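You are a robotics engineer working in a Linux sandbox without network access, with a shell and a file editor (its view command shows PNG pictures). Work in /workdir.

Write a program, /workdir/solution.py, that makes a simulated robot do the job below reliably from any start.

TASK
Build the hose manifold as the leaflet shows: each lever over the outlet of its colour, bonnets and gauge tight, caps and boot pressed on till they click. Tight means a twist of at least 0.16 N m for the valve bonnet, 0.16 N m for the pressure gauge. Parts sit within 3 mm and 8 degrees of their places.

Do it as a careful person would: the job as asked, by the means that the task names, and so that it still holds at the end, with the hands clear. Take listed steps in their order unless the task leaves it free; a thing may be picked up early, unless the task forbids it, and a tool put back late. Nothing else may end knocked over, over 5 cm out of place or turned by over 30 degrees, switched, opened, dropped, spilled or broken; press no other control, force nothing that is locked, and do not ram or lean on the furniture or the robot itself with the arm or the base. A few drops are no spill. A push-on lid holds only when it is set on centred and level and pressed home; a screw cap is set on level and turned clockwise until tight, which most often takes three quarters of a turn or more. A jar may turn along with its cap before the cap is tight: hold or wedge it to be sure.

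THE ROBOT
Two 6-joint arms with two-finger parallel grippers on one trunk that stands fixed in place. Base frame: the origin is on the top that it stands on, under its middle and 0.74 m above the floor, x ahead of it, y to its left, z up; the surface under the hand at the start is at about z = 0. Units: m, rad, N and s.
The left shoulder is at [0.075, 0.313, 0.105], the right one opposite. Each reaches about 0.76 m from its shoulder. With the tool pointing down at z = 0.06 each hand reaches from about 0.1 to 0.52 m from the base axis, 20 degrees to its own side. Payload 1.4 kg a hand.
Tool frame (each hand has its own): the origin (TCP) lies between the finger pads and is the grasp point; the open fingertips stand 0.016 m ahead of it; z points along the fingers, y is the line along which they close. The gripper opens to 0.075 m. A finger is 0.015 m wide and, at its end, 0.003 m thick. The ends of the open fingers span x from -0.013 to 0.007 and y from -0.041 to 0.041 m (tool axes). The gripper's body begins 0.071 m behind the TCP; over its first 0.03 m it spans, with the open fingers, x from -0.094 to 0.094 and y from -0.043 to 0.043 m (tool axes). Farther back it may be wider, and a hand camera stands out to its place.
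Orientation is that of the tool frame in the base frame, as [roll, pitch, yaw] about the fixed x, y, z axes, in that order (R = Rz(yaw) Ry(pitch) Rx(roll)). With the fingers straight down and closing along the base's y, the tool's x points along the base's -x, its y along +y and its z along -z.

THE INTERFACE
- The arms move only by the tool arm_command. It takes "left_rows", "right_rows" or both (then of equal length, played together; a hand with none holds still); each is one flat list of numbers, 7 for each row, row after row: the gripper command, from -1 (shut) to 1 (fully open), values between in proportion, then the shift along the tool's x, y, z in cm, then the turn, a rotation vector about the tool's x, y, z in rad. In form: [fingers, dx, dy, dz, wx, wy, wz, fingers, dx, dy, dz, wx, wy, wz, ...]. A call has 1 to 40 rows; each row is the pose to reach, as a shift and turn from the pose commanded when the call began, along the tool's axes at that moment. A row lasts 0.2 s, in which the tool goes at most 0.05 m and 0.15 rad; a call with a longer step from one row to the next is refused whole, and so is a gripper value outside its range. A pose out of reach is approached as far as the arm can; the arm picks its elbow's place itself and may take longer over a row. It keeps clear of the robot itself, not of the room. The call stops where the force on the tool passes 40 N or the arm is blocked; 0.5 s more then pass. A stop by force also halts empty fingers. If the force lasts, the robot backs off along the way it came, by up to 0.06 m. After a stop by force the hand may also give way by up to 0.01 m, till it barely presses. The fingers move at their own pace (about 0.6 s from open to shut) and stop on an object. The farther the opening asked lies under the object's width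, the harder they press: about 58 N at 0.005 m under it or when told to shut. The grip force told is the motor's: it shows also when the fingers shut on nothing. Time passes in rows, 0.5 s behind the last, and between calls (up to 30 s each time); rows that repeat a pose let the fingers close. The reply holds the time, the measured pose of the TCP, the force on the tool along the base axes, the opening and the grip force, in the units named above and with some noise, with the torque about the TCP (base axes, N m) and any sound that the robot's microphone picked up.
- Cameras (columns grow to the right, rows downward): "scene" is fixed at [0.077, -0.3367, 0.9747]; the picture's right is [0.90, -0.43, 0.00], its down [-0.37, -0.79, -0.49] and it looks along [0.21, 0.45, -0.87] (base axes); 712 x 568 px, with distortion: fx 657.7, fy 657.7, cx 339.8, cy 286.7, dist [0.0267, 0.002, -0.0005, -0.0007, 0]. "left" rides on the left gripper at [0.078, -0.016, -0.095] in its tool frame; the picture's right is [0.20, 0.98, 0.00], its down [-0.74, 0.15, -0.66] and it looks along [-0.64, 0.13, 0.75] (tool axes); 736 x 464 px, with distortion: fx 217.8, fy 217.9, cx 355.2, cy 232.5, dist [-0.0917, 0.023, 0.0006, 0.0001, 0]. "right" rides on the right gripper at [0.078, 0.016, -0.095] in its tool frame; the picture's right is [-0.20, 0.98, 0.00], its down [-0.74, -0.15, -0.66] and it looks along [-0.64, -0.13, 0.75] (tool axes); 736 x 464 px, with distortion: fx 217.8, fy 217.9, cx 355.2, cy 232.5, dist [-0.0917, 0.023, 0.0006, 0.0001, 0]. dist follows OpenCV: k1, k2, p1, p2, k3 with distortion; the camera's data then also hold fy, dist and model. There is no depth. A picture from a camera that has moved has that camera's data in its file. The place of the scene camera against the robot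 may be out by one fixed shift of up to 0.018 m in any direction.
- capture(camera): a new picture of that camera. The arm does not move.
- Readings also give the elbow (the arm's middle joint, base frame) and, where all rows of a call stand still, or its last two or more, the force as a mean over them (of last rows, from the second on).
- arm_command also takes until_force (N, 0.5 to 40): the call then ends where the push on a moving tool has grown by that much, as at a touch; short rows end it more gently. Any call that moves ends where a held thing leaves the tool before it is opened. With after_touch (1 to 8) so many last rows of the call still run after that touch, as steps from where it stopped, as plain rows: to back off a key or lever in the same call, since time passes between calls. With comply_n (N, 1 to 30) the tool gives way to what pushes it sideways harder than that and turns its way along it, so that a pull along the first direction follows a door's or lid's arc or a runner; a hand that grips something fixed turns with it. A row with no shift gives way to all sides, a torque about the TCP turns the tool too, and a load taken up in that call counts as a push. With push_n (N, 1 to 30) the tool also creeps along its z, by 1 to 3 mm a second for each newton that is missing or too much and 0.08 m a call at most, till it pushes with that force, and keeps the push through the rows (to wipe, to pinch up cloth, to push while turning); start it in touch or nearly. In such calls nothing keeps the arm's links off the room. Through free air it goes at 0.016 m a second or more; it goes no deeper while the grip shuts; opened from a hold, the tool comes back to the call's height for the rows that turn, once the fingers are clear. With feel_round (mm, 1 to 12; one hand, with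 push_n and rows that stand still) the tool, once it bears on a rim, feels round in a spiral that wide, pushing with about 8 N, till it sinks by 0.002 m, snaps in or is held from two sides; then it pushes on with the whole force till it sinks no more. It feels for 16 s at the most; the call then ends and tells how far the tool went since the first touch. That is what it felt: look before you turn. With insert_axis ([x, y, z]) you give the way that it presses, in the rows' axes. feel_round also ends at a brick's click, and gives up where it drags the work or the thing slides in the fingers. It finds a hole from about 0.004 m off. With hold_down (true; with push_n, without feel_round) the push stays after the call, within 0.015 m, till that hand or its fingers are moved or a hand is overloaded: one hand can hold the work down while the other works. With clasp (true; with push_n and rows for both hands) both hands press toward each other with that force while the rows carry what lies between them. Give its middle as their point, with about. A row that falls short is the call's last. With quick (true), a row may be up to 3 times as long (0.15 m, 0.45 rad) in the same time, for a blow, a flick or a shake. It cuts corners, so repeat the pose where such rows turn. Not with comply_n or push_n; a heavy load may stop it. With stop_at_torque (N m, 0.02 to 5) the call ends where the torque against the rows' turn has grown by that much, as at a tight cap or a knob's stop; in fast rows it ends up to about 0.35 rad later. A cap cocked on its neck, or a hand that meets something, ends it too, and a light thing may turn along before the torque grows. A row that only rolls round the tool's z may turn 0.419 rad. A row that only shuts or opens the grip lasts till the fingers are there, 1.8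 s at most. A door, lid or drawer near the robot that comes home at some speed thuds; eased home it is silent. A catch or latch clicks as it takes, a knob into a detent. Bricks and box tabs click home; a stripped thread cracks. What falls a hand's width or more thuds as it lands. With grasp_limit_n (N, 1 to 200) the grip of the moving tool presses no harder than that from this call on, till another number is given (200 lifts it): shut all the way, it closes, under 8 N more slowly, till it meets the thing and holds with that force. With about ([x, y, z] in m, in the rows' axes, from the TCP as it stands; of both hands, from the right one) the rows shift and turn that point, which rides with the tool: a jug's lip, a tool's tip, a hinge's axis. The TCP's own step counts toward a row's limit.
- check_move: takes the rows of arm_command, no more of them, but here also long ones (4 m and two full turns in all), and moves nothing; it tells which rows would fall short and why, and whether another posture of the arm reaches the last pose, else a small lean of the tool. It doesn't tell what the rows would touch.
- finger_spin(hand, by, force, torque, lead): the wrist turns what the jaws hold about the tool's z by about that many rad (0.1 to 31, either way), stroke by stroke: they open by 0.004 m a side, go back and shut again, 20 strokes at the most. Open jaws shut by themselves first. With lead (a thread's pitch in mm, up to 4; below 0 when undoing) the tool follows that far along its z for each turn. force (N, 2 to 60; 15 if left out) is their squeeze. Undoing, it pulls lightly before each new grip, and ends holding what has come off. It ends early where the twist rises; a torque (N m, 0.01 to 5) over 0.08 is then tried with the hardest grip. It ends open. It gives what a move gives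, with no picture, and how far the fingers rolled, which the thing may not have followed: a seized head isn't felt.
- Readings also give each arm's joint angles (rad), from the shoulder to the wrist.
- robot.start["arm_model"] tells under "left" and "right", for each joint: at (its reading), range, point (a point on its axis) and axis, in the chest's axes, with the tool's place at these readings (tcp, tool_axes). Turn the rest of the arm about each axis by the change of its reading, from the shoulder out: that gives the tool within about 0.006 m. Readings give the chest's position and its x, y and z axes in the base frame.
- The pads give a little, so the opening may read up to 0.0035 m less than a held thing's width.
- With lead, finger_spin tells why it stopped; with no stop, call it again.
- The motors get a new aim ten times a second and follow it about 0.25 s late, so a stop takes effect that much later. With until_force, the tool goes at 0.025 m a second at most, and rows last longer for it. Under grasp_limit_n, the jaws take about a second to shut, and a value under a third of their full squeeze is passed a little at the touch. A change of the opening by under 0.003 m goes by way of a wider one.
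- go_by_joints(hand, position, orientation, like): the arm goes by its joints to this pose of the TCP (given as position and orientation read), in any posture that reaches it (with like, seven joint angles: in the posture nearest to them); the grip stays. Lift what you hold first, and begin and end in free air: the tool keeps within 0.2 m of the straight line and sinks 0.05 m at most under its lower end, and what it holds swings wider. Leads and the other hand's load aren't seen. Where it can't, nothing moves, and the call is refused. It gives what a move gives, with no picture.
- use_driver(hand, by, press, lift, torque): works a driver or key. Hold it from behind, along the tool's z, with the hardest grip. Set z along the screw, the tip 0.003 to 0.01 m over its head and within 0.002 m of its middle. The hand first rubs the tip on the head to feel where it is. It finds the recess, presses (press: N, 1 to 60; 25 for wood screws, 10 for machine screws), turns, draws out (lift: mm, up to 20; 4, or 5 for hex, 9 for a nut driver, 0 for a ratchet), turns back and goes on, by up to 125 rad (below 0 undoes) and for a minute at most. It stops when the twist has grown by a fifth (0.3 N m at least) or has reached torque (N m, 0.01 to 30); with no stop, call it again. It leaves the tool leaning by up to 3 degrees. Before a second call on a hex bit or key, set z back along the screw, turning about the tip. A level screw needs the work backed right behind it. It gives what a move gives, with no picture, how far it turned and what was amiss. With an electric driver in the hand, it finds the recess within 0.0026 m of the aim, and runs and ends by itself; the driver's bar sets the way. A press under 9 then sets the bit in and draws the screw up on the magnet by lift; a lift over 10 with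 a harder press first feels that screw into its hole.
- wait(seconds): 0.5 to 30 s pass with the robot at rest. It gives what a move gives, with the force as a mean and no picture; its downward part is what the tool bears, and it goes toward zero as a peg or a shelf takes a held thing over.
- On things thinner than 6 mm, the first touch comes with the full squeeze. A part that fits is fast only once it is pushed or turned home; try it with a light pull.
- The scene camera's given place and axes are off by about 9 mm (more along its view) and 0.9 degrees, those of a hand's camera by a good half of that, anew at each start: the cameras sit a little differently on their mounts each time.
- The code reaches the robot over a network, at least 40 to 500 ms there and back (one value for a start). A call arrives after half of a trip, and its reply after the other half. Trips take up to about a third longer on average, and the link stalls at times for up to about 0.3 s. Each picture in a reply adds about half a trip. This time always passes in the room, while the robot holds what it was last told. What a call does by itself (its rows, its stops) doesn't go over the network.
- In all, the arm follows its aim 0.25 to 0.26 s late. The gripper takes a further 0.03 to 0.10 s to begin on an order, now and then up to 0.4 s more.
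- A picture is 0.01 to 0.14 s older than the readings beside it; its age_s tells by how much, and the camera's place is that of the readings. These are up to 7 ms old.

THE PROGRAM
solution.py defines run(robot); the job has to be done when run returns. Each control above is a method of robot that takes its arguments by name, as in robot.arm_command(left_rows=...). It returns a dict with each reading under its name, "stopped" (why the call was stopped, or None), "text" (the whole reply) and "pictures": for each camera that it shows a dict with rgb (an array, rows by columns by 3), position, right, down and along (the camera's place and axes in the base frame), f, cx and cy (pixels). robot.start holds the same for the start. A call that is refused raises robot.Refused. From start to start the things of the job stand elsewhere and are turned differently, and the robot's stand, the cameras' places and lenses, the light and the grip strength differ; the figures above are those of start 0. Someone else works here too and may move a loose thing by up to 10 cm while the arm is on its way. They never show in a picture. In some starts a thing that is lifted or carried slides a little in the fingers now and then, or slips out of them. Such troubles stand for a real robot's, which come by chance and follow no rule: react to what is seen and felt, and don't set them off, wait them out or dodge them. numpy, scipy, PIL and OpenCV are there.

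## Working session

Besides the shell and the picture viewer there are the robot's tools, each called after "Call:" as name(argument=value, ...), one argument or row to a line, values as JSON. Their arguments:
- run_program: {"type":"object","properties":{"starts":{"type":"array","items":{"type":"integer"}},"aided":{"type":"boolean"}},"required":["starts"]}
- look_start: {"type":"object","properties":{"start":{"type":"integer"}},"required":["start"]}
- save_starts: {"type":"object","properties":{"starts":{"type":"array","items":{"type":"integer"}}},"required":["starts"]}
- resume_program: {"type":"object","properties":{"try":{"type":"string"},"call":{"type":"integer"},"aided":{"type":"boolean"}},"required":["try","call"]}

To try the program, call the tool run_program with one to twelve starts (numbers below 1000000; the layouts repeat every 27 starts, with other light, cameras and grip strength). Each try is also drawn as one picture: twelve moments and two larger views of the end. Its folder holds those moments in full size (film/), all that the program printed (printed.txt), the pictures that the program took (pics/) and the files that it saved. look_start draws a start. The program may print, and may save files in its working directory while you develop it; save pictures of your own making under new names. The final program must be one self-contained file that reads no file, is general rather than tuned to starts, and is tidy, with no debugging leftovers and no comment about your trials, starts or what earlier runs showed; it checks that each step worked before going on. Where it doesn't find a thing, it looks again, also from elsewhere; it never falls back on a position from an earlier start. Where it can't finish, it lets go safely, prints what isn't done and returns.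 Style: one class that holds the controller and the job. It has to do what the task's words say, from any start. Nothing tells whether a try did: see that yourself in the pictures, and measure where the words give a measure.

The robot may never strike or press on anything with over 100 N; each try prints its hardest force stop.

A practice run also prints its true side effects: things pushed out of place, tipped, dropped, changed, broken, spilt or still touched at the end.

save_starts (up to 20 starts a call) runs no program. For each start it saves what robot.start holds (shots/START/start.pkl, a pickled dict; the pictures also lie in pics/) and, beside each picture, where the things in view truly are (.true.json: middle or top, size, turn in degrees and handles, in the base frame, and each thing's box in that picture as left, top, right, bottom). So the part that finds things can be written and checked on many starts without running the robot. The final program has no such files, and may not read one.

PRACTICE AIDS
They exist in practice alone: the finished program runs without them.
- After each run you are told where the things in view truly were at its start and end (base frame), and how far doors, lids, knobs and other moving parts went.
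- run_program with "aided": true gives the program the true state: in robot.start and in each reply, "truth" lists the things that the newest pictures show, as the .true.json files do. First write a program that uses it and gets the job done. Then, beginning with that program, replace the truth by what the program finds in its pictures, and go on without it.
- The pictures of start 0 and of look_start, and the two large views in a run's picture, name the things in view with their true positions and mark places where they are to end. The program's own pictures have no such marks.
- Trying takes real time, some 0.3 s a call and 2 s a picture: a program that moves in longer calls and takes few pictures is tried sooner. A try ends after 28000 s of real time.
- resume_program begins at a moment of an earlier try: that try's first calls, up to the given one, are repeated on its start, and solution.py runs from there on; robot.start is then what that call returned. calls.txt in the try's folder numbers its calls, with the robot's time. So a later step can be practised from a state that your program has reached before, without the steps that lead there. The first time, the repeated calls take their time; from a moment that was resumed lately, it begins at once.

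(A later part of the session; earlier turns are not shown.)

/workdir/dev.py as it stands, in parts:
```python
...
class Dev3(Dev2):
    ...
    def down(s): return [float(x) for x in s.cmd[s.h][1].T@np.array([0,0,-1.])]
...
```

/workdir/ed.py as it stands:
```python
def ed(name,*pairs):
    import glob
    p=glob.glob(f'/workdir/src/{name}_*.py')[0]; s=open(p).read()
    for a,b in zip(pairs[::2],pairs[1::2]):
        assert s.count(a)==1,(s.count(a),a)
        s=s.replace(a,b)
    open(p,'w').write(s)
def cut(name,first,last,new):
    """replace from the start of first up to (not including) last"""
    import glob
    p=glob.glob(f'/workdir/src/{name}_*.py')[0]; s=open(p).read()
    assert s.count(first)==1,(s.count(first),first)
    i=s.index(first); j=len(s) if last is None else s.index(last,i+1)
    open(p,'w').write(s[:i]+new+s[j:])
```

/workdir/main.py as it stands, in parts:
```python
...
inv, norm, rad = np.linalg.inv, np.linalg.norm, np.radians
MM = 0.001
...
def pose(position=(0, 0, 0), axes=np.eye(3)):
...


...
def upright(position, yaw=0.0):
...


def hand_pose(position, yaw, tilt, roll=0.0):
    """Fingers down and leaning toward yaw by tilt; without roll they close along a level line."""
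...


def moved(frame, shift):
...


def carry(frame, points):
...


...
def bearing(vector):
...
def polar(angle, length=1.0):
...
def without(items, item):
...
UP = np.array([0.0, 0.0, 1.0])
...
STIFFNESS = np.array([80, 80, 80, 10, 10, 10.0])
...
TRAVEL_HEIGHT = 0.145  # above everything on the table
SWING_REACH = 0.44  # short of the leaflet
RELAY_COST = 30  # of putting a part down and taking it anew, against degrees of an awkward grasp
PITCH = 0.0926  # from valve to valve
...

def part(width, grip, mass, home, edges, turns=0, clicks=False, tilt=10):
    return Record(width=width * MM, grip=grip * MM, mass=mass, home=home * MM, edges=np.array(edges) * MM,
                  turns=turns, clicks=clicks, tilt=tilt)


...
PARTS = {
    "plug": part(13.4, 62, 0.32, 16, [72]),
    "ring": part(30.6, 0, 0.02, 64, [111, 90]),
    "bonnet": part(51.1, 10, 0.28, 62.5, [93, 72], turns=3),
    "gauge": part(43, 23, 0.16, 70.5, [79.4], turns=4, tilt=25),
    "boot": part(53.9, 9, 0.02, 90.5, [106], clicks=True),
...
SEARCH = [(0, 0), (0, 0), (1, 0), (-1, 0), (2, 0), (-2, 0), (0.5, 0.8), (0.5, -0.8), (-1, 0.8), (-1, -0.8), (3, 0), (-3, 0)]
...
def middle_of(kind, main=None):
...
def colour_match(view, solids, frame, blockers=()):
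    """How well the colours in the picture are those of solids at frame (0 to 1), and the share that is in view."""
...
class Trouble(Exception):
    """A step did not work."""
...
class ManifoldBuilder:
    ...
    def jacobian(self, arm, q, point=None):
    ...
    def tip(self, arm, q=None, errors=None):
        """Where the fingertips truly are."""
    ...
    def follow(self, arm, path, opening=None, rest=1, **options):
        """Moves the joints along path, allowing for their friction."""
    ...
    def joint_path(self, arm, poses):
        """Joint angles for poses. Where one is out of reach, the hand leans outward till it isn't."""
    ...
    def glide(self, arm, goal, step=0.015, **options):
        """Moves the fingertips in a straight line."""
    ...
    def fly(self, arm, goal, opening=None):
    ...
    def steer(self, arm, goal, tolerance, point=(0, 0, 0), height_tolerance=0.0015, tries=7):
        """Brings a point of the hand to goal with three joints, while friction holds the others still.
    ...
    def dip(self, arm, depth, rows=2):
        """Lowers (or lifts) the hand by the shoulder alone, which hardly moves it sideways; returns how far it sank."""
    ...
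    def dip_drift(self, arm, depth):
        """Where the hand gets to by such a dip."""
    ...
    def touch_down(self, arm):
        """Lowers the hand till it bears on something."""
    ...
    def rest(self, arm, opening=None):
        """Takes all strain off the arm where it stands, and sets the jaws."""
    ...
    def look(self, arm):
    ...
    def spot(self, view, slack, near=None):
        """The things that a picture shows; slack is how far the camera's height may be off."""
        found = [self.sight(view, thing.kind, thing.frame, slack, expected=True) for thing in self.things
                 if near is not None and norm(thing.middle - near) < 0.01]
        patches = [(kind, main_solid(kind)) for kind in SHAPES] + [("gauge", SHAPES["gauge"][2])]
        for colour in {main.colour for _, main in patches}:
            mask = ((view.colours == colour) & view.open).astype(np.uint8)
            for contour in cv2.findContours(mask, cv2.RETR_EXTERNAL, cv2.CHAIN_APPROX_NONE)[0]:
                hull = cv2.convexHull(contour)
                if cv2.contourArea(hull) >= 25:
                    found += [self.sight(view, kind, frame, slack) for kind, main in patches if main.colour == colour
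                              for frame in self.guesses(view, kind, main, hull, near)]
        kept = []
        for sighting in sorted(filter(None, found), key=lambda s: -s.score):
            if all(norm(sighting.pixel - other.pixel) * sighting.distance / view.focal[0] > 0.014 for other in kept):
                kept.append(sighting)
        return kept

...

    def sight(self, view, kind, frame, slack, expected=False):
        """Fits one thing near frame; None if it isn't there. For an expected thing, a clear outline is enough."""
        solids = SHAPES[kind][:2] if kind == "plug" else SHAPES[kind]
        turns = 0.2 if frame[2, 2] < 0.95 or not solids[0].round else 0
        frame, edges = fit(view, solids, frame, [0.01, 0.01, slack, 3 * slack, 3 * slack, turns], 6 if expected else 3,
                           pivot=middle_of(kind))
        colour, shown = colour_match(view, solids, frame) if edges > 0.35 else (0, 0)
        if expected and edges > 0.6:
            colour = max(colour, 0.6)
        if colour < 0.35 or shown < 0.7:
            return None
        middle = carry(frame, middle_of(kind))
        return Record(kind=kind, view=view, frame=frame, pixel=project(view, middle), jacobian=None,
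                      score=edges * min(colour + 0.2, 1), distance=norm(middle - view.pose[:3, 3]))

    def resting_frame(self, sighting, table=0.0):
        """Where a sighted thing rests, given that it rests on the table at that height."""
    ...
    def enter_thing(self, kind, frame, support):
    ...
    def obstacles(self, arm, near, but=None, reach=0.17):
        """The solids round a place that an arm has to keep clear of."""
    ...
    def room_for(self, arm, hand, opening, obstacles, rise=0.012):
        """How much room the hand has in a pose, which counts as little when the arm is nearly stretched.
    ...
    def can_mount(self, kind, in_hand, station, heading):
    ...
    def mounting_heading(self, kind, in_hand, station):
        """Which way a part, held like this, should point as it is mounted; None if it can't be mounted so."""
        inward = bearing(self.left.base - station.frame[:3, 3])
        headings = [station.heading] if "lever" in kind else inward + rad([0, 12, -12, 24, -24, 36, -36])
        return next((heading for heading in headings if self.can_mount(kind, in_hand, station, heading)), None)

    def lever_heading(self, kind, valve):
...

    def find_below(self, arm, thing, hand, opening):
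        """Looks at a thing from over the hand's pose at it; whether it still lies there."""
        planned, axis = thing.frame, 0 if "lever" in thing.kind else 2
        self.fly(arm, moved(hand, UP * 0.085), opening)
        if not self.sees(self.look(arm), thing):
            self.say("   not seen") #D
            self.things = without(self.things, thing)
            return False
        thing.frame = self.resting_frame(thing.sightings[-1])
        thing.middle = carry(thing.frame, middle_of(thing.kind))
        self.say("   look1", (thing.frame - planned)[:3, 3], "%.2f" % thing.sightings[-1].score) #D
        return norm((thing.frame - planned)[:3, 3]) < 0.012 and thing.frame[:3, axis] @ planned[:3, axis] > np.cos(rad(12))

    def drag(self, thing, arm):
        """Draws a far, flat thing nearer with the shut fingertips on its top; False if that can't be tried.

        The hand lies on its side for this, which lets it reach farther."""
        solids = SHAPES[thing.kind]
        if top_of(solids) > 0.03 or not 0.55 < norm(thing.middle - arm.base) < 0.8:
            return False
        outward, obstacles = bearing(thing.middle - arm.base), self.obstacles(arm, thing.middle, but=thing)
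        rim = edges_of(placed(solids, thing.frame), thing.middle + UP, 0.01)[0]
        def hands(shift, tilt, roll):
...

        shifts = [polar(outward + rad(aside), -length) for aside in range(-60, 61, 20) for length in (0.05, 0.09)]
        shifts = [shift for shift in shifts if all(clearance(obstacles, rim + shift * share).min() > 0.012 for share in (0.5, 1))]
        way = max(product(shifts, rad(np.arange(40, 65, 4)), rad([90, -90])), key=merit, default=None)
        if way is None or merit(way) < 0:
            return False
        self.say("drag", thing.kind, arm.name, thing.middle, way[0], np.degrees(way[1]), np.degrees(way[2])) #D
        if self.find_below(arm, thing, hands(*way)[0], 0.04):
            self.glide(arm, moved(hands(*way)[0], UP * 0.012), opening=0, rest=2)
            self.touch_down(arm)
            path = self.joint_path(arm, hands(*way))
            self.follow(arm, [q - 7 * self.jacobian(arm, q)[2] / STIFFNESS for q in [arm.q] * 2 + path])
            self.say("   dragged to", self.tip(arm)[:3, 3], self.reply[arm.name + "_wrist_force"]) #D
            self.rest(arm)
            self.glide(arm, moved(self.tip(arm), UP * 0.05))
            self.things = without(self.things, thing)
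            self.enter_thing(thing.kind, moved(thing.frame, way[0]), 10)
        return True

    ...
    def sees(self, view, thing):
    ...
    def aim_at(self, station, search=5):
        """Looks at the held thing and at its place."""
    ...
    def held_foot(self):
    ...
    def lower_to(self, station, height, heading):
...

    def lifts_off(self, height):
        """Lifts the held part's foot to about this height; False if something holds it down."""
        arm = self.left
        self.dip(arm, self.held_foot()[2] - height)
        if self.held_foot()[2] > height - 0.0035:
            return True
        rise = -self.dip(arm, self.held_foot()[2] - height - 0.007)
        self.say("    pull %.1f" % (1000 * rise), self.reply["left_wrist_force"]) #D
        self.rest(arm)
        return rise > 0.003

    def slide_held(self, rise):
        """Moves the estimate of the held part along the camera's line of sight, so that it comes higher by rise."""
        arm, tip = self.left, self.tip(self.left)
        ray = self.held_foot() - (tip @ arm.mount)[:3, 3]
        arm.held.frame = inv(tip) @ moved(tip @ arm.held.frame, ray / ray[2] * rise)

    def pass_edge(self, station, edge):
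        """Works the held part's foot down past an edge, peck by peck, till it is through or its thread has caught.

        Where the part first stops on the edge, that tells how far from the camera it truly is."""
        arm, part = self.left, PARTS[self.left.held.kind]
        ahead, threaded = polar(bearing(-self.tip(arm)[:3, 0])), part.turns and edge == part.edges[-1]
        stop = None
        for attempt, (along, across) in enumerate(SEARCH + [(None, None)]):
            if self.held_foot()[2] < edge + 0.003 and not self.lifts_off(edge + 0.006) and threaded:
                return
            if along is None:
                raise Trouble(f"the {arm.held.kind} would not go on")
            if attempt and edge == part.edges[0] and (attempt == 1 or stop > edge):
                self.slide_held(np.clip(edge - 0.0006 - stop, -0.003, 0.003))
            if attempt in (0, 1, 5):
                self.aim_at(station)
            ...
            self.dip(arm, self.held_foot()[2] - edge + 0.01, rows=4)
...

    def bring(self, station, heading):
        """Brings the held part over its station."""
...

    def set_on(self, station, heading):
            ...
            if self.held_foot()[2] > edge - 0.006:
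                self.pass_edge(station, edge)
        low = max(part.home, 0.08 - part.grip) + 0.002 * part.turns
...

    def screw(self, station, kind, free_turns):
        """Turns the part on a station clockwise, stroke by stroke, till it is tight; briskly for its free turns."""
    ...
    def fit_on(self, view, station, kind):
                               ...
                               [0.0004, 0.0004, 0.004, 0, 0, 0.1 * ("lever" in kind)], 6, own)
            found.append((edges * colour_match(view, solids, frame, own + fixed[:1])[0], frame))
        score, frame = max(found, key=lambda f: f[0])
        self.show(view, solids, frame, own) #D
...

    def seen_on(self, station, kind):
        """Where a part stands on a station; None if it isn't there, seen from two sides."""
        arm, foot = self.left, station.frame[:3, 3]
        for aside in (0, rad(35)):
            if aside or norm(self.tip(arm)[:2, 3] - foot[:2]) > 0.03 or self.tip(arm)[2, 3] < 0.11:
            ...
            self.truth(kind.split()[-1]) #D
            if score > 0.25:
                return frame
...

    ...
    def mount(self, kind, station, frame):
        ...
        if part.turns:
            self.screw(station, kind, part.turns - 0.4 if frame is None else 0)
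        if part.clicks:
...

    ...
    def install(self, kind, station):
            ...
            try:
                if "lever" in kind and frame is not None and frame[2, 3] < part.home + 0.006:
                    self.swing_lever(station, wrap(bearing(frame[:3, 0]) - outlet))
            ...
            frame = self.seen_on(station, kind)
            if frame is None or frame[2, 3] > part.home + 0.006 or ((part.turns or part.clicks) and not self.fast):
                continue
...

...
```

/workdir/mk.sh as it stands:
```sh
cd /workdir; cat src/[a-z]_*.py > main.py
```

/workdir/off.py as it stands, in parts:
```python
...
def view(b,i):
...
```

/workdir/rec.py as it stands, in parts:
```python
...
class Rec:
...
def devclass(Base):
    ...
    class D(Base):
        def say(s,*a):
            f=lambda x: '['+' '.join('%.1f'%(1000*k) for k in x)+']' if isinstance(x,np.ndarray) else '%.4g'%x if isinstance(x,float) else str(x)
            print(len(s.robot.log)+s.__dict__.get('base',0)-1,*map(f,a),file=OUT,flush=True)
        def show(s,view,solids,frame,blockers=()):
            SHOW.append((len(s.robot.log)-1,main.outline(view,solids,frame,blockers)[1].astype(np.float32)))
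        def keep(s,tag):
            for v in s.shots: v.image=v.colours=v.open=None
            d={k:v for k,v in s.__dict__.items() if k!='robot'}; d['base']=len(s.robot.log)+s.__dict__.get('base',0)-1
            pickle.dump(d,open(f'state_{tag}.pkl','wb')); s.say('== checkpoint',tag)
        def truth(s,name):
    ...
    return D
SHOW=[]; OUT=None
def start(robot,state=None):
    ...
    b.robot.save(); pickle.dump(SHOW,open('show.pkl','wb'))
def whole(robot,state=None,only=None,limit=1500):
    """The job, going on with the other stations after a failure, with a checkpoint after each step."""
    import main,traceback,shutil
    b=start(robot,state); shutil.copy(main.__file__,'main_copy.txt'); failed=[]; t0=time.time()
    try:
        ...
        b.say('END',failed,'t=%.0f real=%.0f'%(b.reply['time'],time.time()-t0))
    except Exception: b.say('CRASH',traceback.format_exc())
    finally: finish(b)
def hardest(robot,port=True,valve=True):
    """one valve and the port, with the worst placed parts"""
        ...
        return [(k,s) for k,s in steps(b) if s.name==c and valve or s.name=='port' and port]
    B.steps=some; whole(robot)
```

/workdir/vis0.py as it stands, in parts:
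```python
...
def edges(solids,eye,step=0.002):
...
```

```bash
cd /workdir; cat > p1.py <<'EOF'
from ed import *
ed('a', '''RELAY_COST = 30''', '''FIRST_TWIST = rad(35)  # after which a thread holds against a pull
RELAY_COST = 30''',
'''def part(width, grip, mass, home, edges, turns=0, clicks=False, tilt=10):
    return Record(width=width * MM, grip=grip * MM, mass=mass, home=home * MM, edges=np.array(edges) * MM,
                  turns=turns, clicks=clicks, tilt=tilt)''',
'''def part(width, grip, mass, home, edges, turns=0, clicks=False, tilt=10, proud=6):
    return Record(width=width * MM, grip=grip * MM, mass=mass, home=home * MM, edges=np.array(edges) * MM,
                  turns=turns, clicks=clicks, tilt=tilt, proud=proud * MM)''',
'''"ring": part(30.6, 0, 0.02, 64, [111, 90]),''', '''"ring": part(30.6, 0, 0.02, 64, [111, 90], proud=10),  # the bonnet pushes it home''')
ed('e',
'''        headings = [station.heading] if "lever" in kind else inward + rad([0, 12, -12, 24, -24, 36, -36])
        return next((heading for heading in headings if self.can_mount(kind, in_hand, station, heading)), None)
''','''        twist = FIRST_TWIST * bool(PARTS[kind].turns)
        headings = [station.heading] if "lever" in kind else inward + twist / 2 + rad([0, 12, -12, 24, -24, 36, -36])
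        return next((heading for heading in headings
                     if all(self.can_mount(kind, in_hand, station, h) for h in {heading, heading - twist})), None)
''')
cut('e','    def lifts_off(','    def slide_held(','''    def lifts_off(self, height):
        """Lifts the held part's foot to about this height; False if something holds it down."""
        arm = self.left
        self.dip(arm, self.held_foot()[2] - height)
        if self.held_foot()[2] > height - 0.0035:
            return True
        rise = -self.dip(arm, self.held_foot()[2] - height - 0.007)
        self.say("    pull %.1f" % (1000 * rise), self.reply["left_wrist_force"]) #D
        self.rest(arm)
        return rise > 0.003

    def thread_catches(self, station, heading):
        """Gives the held part a first twist, and tries with a pull whether its thread has caught."""
        arm, foot, hand = self.left, self.held_foot(), self.tip(self.left)
        self.follow(arm, self.joint_path(arm, [upright(foot - UP * 0.003, -angle) @ pose(-foot) @ hand
                                               for angle in np.linspace(0, FIRST_TWIST, 7)[1:]]))
        self.say("    twisted", self.held_foot() - foot, self.reply["left_wrist_force"]) #D
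        height = PARTS[arm.held.kind].edges[-1] + 0.006
        if not self.lifts_off(height):
            return True
        self.lower_to(station, height, heading)
        return False

''')
cut('e','    def pass_edge(','    def bring(','''    def pass_edge(self, station, edge, heading):
        """Works the held part's foot down past an edge, peck by peck, till it is through or its thread has caught.

        Where the part first stops on the edge, that tells how far from the camera it truly is."""
        arm, part = self.left, PARTS[self.left.held.kind]
        ahead, threaded = polar(bearing(-self.tip(arm)[:3, 0])), part.turns and edge == part.edges[-1]
        stop = None
        for attempt, (along, across) in enumerate(SEARCH):
            if self.held_foot()[2] < edge + 0.003:
                self.lifts_off(edge + 0.006)
            if attempt and edge == part.edges[0] and (attempt == 1 or stop > edge):
                self.slide_held(np.clip(edge - 0.0006 - stop, -0.003, 0.003))
            if attempt in (0, 1, 5):
                self.aim_at(station)
            goal = station.frame[:3, 3] + UP * edge + (along * ahead + across * np.cross(UP, ahead)) * MM
            self.steer(arm, goal - self.dip_drift(arm, 0.004), 0.0004, arm.held.frame[:3, 3])
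            self.dip(arm, self.held_foot()[2] - edge + 0.01, rows=4)
            stop = self.held_foot()[2]
            self.say("   peck %s %.0f" % (arm.held.kind, edge * 1000), attempt, (along, across), self.held_foot() - station.frame[:3, 3] - UP * edge, "lag", (arm.aim - arm.q)[1:2]) #D
            if threaded and stop < edge + 0.004 and self.thread_catches(station, heading):
                return
            if self.fast or not threaded and stop < edge - min(0.005, 0.6 * (edge - part.home)):
                return
        raise Trouble(f"the {arm.held.kind} would not go on")

''')
ed('e','self.pass_edge(station, edge)','self.pass_edge(station, edge, heading)',
'''            found.append((edges * colour_match(view, solids, frame, own + fixed[:1])[0], frame))
''','''            colour = colour_match(view, solids, frame, own + fixed[:1])[0]
            found.append((edges + 0.3 * colour - 2 * abs(frame[2, 3] - home), frame))
''',
'''None if it isn't there, seen from two sides."""''','''None if it isn't there, seen from three sides."""''',
'for aside in (0, rad(35)):','for aside in rad([0, 35, -35]):',
'if score > 0.25:','if score > 0.6:',
'frame is not None and frame[2, 3] < part.home + 0.006:','frame is not None and frame[2, 3] < part.home + part.proud:',
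'frame[2, 3] > part.home + 0.006 or','frame[2, 3] > part.home + part.proud or',
'''                self.screw(station, kind, part.turns - 0.4 if''' if False else 'part.turns - 0.4 if frame is None','part.turns - 0.5 if frame is None')
cut('e','    def find_below(','    def drag(','''    def viewpoints(self, arm, thing, hand, opening):
        """Poses from which to look at a thing that the hand is bound for; the first is over the hand's pose there."""
        hover, lean = moved(hand, UP * 0.085), hand[:3, 2] * [1, 1, 0]
        back = moved(hover, -0.06 * lean)
        if norm(lean) > 0.42 and self.room_for(arm, back, opening, self.obstacles(arm, back[:3, 3], but=thing)) > 0.005:
            yield back
        yield hover
        earlier = [self.tip(arm, s.view.q) for s in sorted(thing.sightings, key=lambda s: s.distance / s.score) if s.view.arm is arm]
        yield from [place for place in earlier if place[2, 3] > 0.13 and norm((place - hover)[:3, 3]) > 0.04][:1]
        outward, reach = bearing(thing.middle - arm.base), norm((thing.middle - arm.base)[:2])
        yield hand_pose(arm.base + polar(outward, np.clip(reach - 0.04, 0.18, 0.54)) + UP * TRAVEL_HEIGHT, outward, rad(8), rad(60))

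    def find_below(self, arm, thing, hand, opening):
        """Brings the hand over its pose at a thing; whether the thing is seen to lie there still."""
        planned, axis, known = thing.frame, 0 if "lever" in thing.kind else 2, len(self.marks)
        for place in self.viewpoints(arm, thing, hand, opening):
            self.fly(arm, place, opening)
            seen = self.sees(self.look(arm), thing)
            if seen or any(t.kind == thing.kind and t.support > 0.45 for t in self.marks[known:]):
                break
            self.say("   not seen") #D
        if not seen:
            self.say("   gone") #D
            self.things = without(self.things, thing)
            return False
        thing.frame = self.resting_frame(thing.sightings[-1])
        thing.middle = carry(thing.frame, middle_of(thing.kind))
        self.say("   look1", (thing.frame - planned)[:3, 3], "%.2f" % thing.sightings[-1].score) #D
        if norm((thing.frame - planned)[:3, 3]) > 0.012 or thing.frame[:3, axis] @ planned[:3, axis] < np.cos(rad(12)):
            return False
        if norm((place - hand)[:2, 3]) > 0.05:
            self.fly(arm, moved(hand, UP * 0.085))
        elif norm((place - hand)[:2, 3]) > 0.001:
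            self.glide(arm, moved(hand, UP * 0.085), rest=0)
        return True

''')
ed('e','''            self.glide(arm, moved(hands(*way)[0], UP * 0.012), opening=0, rest=2)
            self.touch_down(arm)
            path = self.joint_path(arm, hands(*way))
            self.follow(arm, [q - 7 * self.jacobian(arm, q)[2] / STIFFNESS for q in [arm.q] * 2 + path])
            self.say("   dragged to", self.tip(arm)[:3, 3], self.reply[arm.name + "_wrist_force"]) #D
            self.rest(arm)
            self.glide(arm, moved(self.tip(arm), UP * 0.05))
            self.things = without(self.things, thing)
            self.enter_thing(thing.kind, moved(thing.frame, way[0]), 10)
''','''            start = moved(hands(*way)[0], polar(outward, 0.003) - self.dip_drift(arm, 0.008))
            self.glide(arm, start, opening=0, rest=2)
            self.steer(arm, start[:3, 3], 0.002, height_tolerance=0.003, tries=3)
            self.touch_down(arm)
            self.say("   on top", self.tip(arm)[:3, 3] - thing.middle * [1, 1, 0]) #D
            self.truth(thing.kind.split()[-1]) #D
            top, count = self.tip(arm), round(norm(way[0]) / 0.004)
            path = self.joint_path(arm, [moved(top, way[0] * (i + 1) / count) for i in range(count)])
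            self.follow(arm, [q - 10 * self.jacobian(arm, q)[2] / STIFFNESS for q in [arm.q] * 2 + path])
            self.say("   dragged to", (self.tip(arm) - top)[:3, 3], self.reply[arm.name + "_wrist_force"]) #D
            if self.tip(arm)[2, 3] > top[2, 3] - 0.008:
                self.things = without(self.things, thing)
                self.enter_thing(thing.kind, moved(thing.frame, (self.tip(arm) - top)[:3, 3] * [1, 1, 0]), 10)
            self.rest(arm)
            self.glide(arm, moved(self.tip(arm), UP * 0.05))
''')
ed('d','''[0.01, 0.01, slack, 3 * slack, 3 * slack, turns], 6 if expected else 3,
                           pivot=middle_of(kind))''','''[0.01, 0.01, slack, 3 * slack, 3 * slack, turns], search or 3,
                           pivot=middle_of(kind))''',
'def sight(self, view, kind, frame, slack, expected=False):','def sight(self, view, kind, frame, slack, search=0):',
'''For an expected thing, a clear outline is enough."""''','''For a thing that is expected within
        search pixels, a clear outline is enough."""''',
'if expected and edges > 0.6:','if search and edges > 0.45:',
'colour = max(colour, 0.6)','colour = max(colour, 0.7)',
'''self.sight(view, thing.kind, thing.frame, slack, expected=True) for thing in self.things
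                 if near is not None and norm(thing.middle - near) < 0.01]''','''self.sight(view, thing.kind, thing.frame, slack, search) for thing in self.things for search in (6, 16)
                 if near is not None and norm(thing.middle - near) < 0.01]''')
EOF
python3 p1.py; sh mk.sh; python3 - <<'EOF'
import re
s=open('/workdir/rec.py').read()
s=s.replace('''            print(len(s.robot.log)+s.__dict__.get('base',0)-1,*map(f,a),file=OUT,flush=True)
''','''            print(len(s.robot.log)+s.__dict__.get('base',0)-1,*map(f,a),file=OUT,flush=True)
            if a[0]=='TROUBLE':
                s.troubles=s.__dict__.get('troubles',0)+1
                if s.troubles>=MAXT[0]: raise Abort()
            if s.reply['time']>MAXT[1]: MAXT[1]=1e9; raise Abort()
''')
s=s.replace('SHOW=[]; OUT=None','class Abort(Exception): pass\nSHOW=[]; OUT=None; MAXT=[3,1e9]')
s=s.replace('def whole(robot,state=None,only=None,limit=1500):','def whole(robot,state=None,only=None,limit=1500,troubles=3,seconds=4000):')
s=s.replace("    b=start(robot,state); shutil","    MAXT[:]=troubles,seconds\n    b=start(robot,state); shutil")
s=s.replace("    except Exception: b.say('CRASH'","    except Abort: b.say('ABORT','t=%.0f'%b.reply['time'])\n    except Exception: b.say('CRASH'")
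s=s.replace('def hardest(robot,port=True,valve=True):','def hardest(robot,port=True,valve=True,**kw):').replace('B.steps=some; whole(robot)','B.steps=some; whole(robot,**kw)')
open('/workdir/rec.py','w').write(s)
EOF
python3 -c "import main, rec"; cat off.py u9.py
```

```text
from main import *
from rec import *
class Fake:
    def __init__(s,L): s.L=L; s.start=L[0][2]; s.i=0
    def capture(s,camera): r=s.L[s.i][2]; pixels(r['pictures'][camera]); return r
def builder(run):
    L=load(run); b=ManifoldBuilder(Fake(L)); b.L=L; b.say=b.show=lambda *a:0; return b
def view(b,i):
    name,kw,r=b.L[i]; a=b.left if kw['camera']=='left' else b.right
    m=next(x[2] for x in b.L[i::-1] if 'left_width' in x[2]); a.aim=np.array(m[a.name+'_joint angles'])[JOINTS]; b.note(a,m)
    b.robot.i=i; v=b.look(a); v.i=i; v.truth=r.get('truth'); return v
def caps(b): return [i for i,x in enumerate(b.L) if x[0]=='capture']
def draw(v,items,sc=1,roi=None,mask=False):
    im=v.image.copy()
    if mask: im[~v.open]=im[~v.open]*0.5+[0,60,60]
    if roi is not None:
        x,y,w,h=[int(k) for k in roi]; x=int(np.clip(x,0,736-w));y=int(np.clip(y,0,464-h)); im=im[y:y+h,x:x+w]
    else: x=y=0
    im=cv2.resize(im,None,fx=sc,fy=sc,interpolation=cv2.INTER_CUBIC).clip(0,255).astype(np.uint8)
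    for it in items:
        px=outline(v,it[0],it[1],it[3] if len(it)>3 else ())[1]
        for p in px: cv2.circle(im,tuple(int(k) for k in np.round(((p-[x,y]+.5)*sc-.5)*16)),8,(255,0,255) if len(it)<4 else (0,255,255),-1,cv2.LINE_AA,4)
        if len(it)>2 and it[2] and len(px): cv2.putText(im,it[2],tuple(int(k) for k in ((px.max(0)-[x,y])*sc)),0,0.4,(0,0,255),1)
    return im
PAL=np.array([(128,128,128),(255,0,0),(220,170,0),(0,200,0),(0,0,255),(0,0,0),(255,255,255)],np.uint8)
def resumed(run,state):
    L=load(run); b=ManifoldBuilder.__new__(ManifoldBuilder); b.__dict__.update(pickle.load(open(rundir(state[0])+f'/state_{state[1]}.pkl','rb')))
    b.robot=Fake(L); b.L=L; b.say=b.show=lambda *a:0; return b
from off import *
def state(run,tag):
    L=load(run); b=ManifoldBuilder.__new__(ManifoldBuilder); b.__dict__.update(pickle.load(open(rundir(run)+f'/state_{tag}.pkl','rb'))); b.robot=Fake(L); b.L=L; b.say=b.show=lambda *a:0; return b
if __name__=='__main__':
  ims=[]
  for run,tag,i,P in (('35.50','survey',65,(.5125,.7738)),('35.33','plug_green',114,(.619,.641)),('35.47','plug_blue',88,(.61,.55)),('35.48','plug_blue',92,(.176,.448)),('35.49','plug_blue',94,(.346,.654)),('35.34','survey',68,(.1595,.3315))):
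    b=state(run,tag); v=view(b,i); t=min(b.things,key=lambda t:norm(t.middle[:2]-P)); S=SHAPES[t.kind][:2]; items=[(S,t.frame)]
    for search in (6,20):
        f,e=fit(v,S,t.frame,[0.01,0.01,0.004,0.012,0.012,0],search,pivot=middle_of(t.kind)); print(run,search,'%.2f'%e,(1000*(f-t.frame)[:3,3]).round(1),np.round(colour_match(v,S,f),2))
    px=project(v,t.middle); roi=(px[0]-60,px[1]-60,120,120); ims.append(draw(v,items+[(S,f,'',())],2,roi))
    ims.append(draw(Record(image=PAL[v.colours].astype(np.float32),open=v.open),[],2,roi,mask=True))
  mont(ims,cols=6)
```

```bash
cd /workdir; nproc; free -g; cat > solution.py <<'EOF'
import sys; sys.path.insert(0,'/workdir')
from main import *
import rec
def run(robot): rec.hardest(robot, troubles=2, seconds=1500)
EOF
```

```text
2
               total        used        free      shared  buff/cache   available
Mem:               3           0           3           0           0           3
Swap:              0           0           0
```

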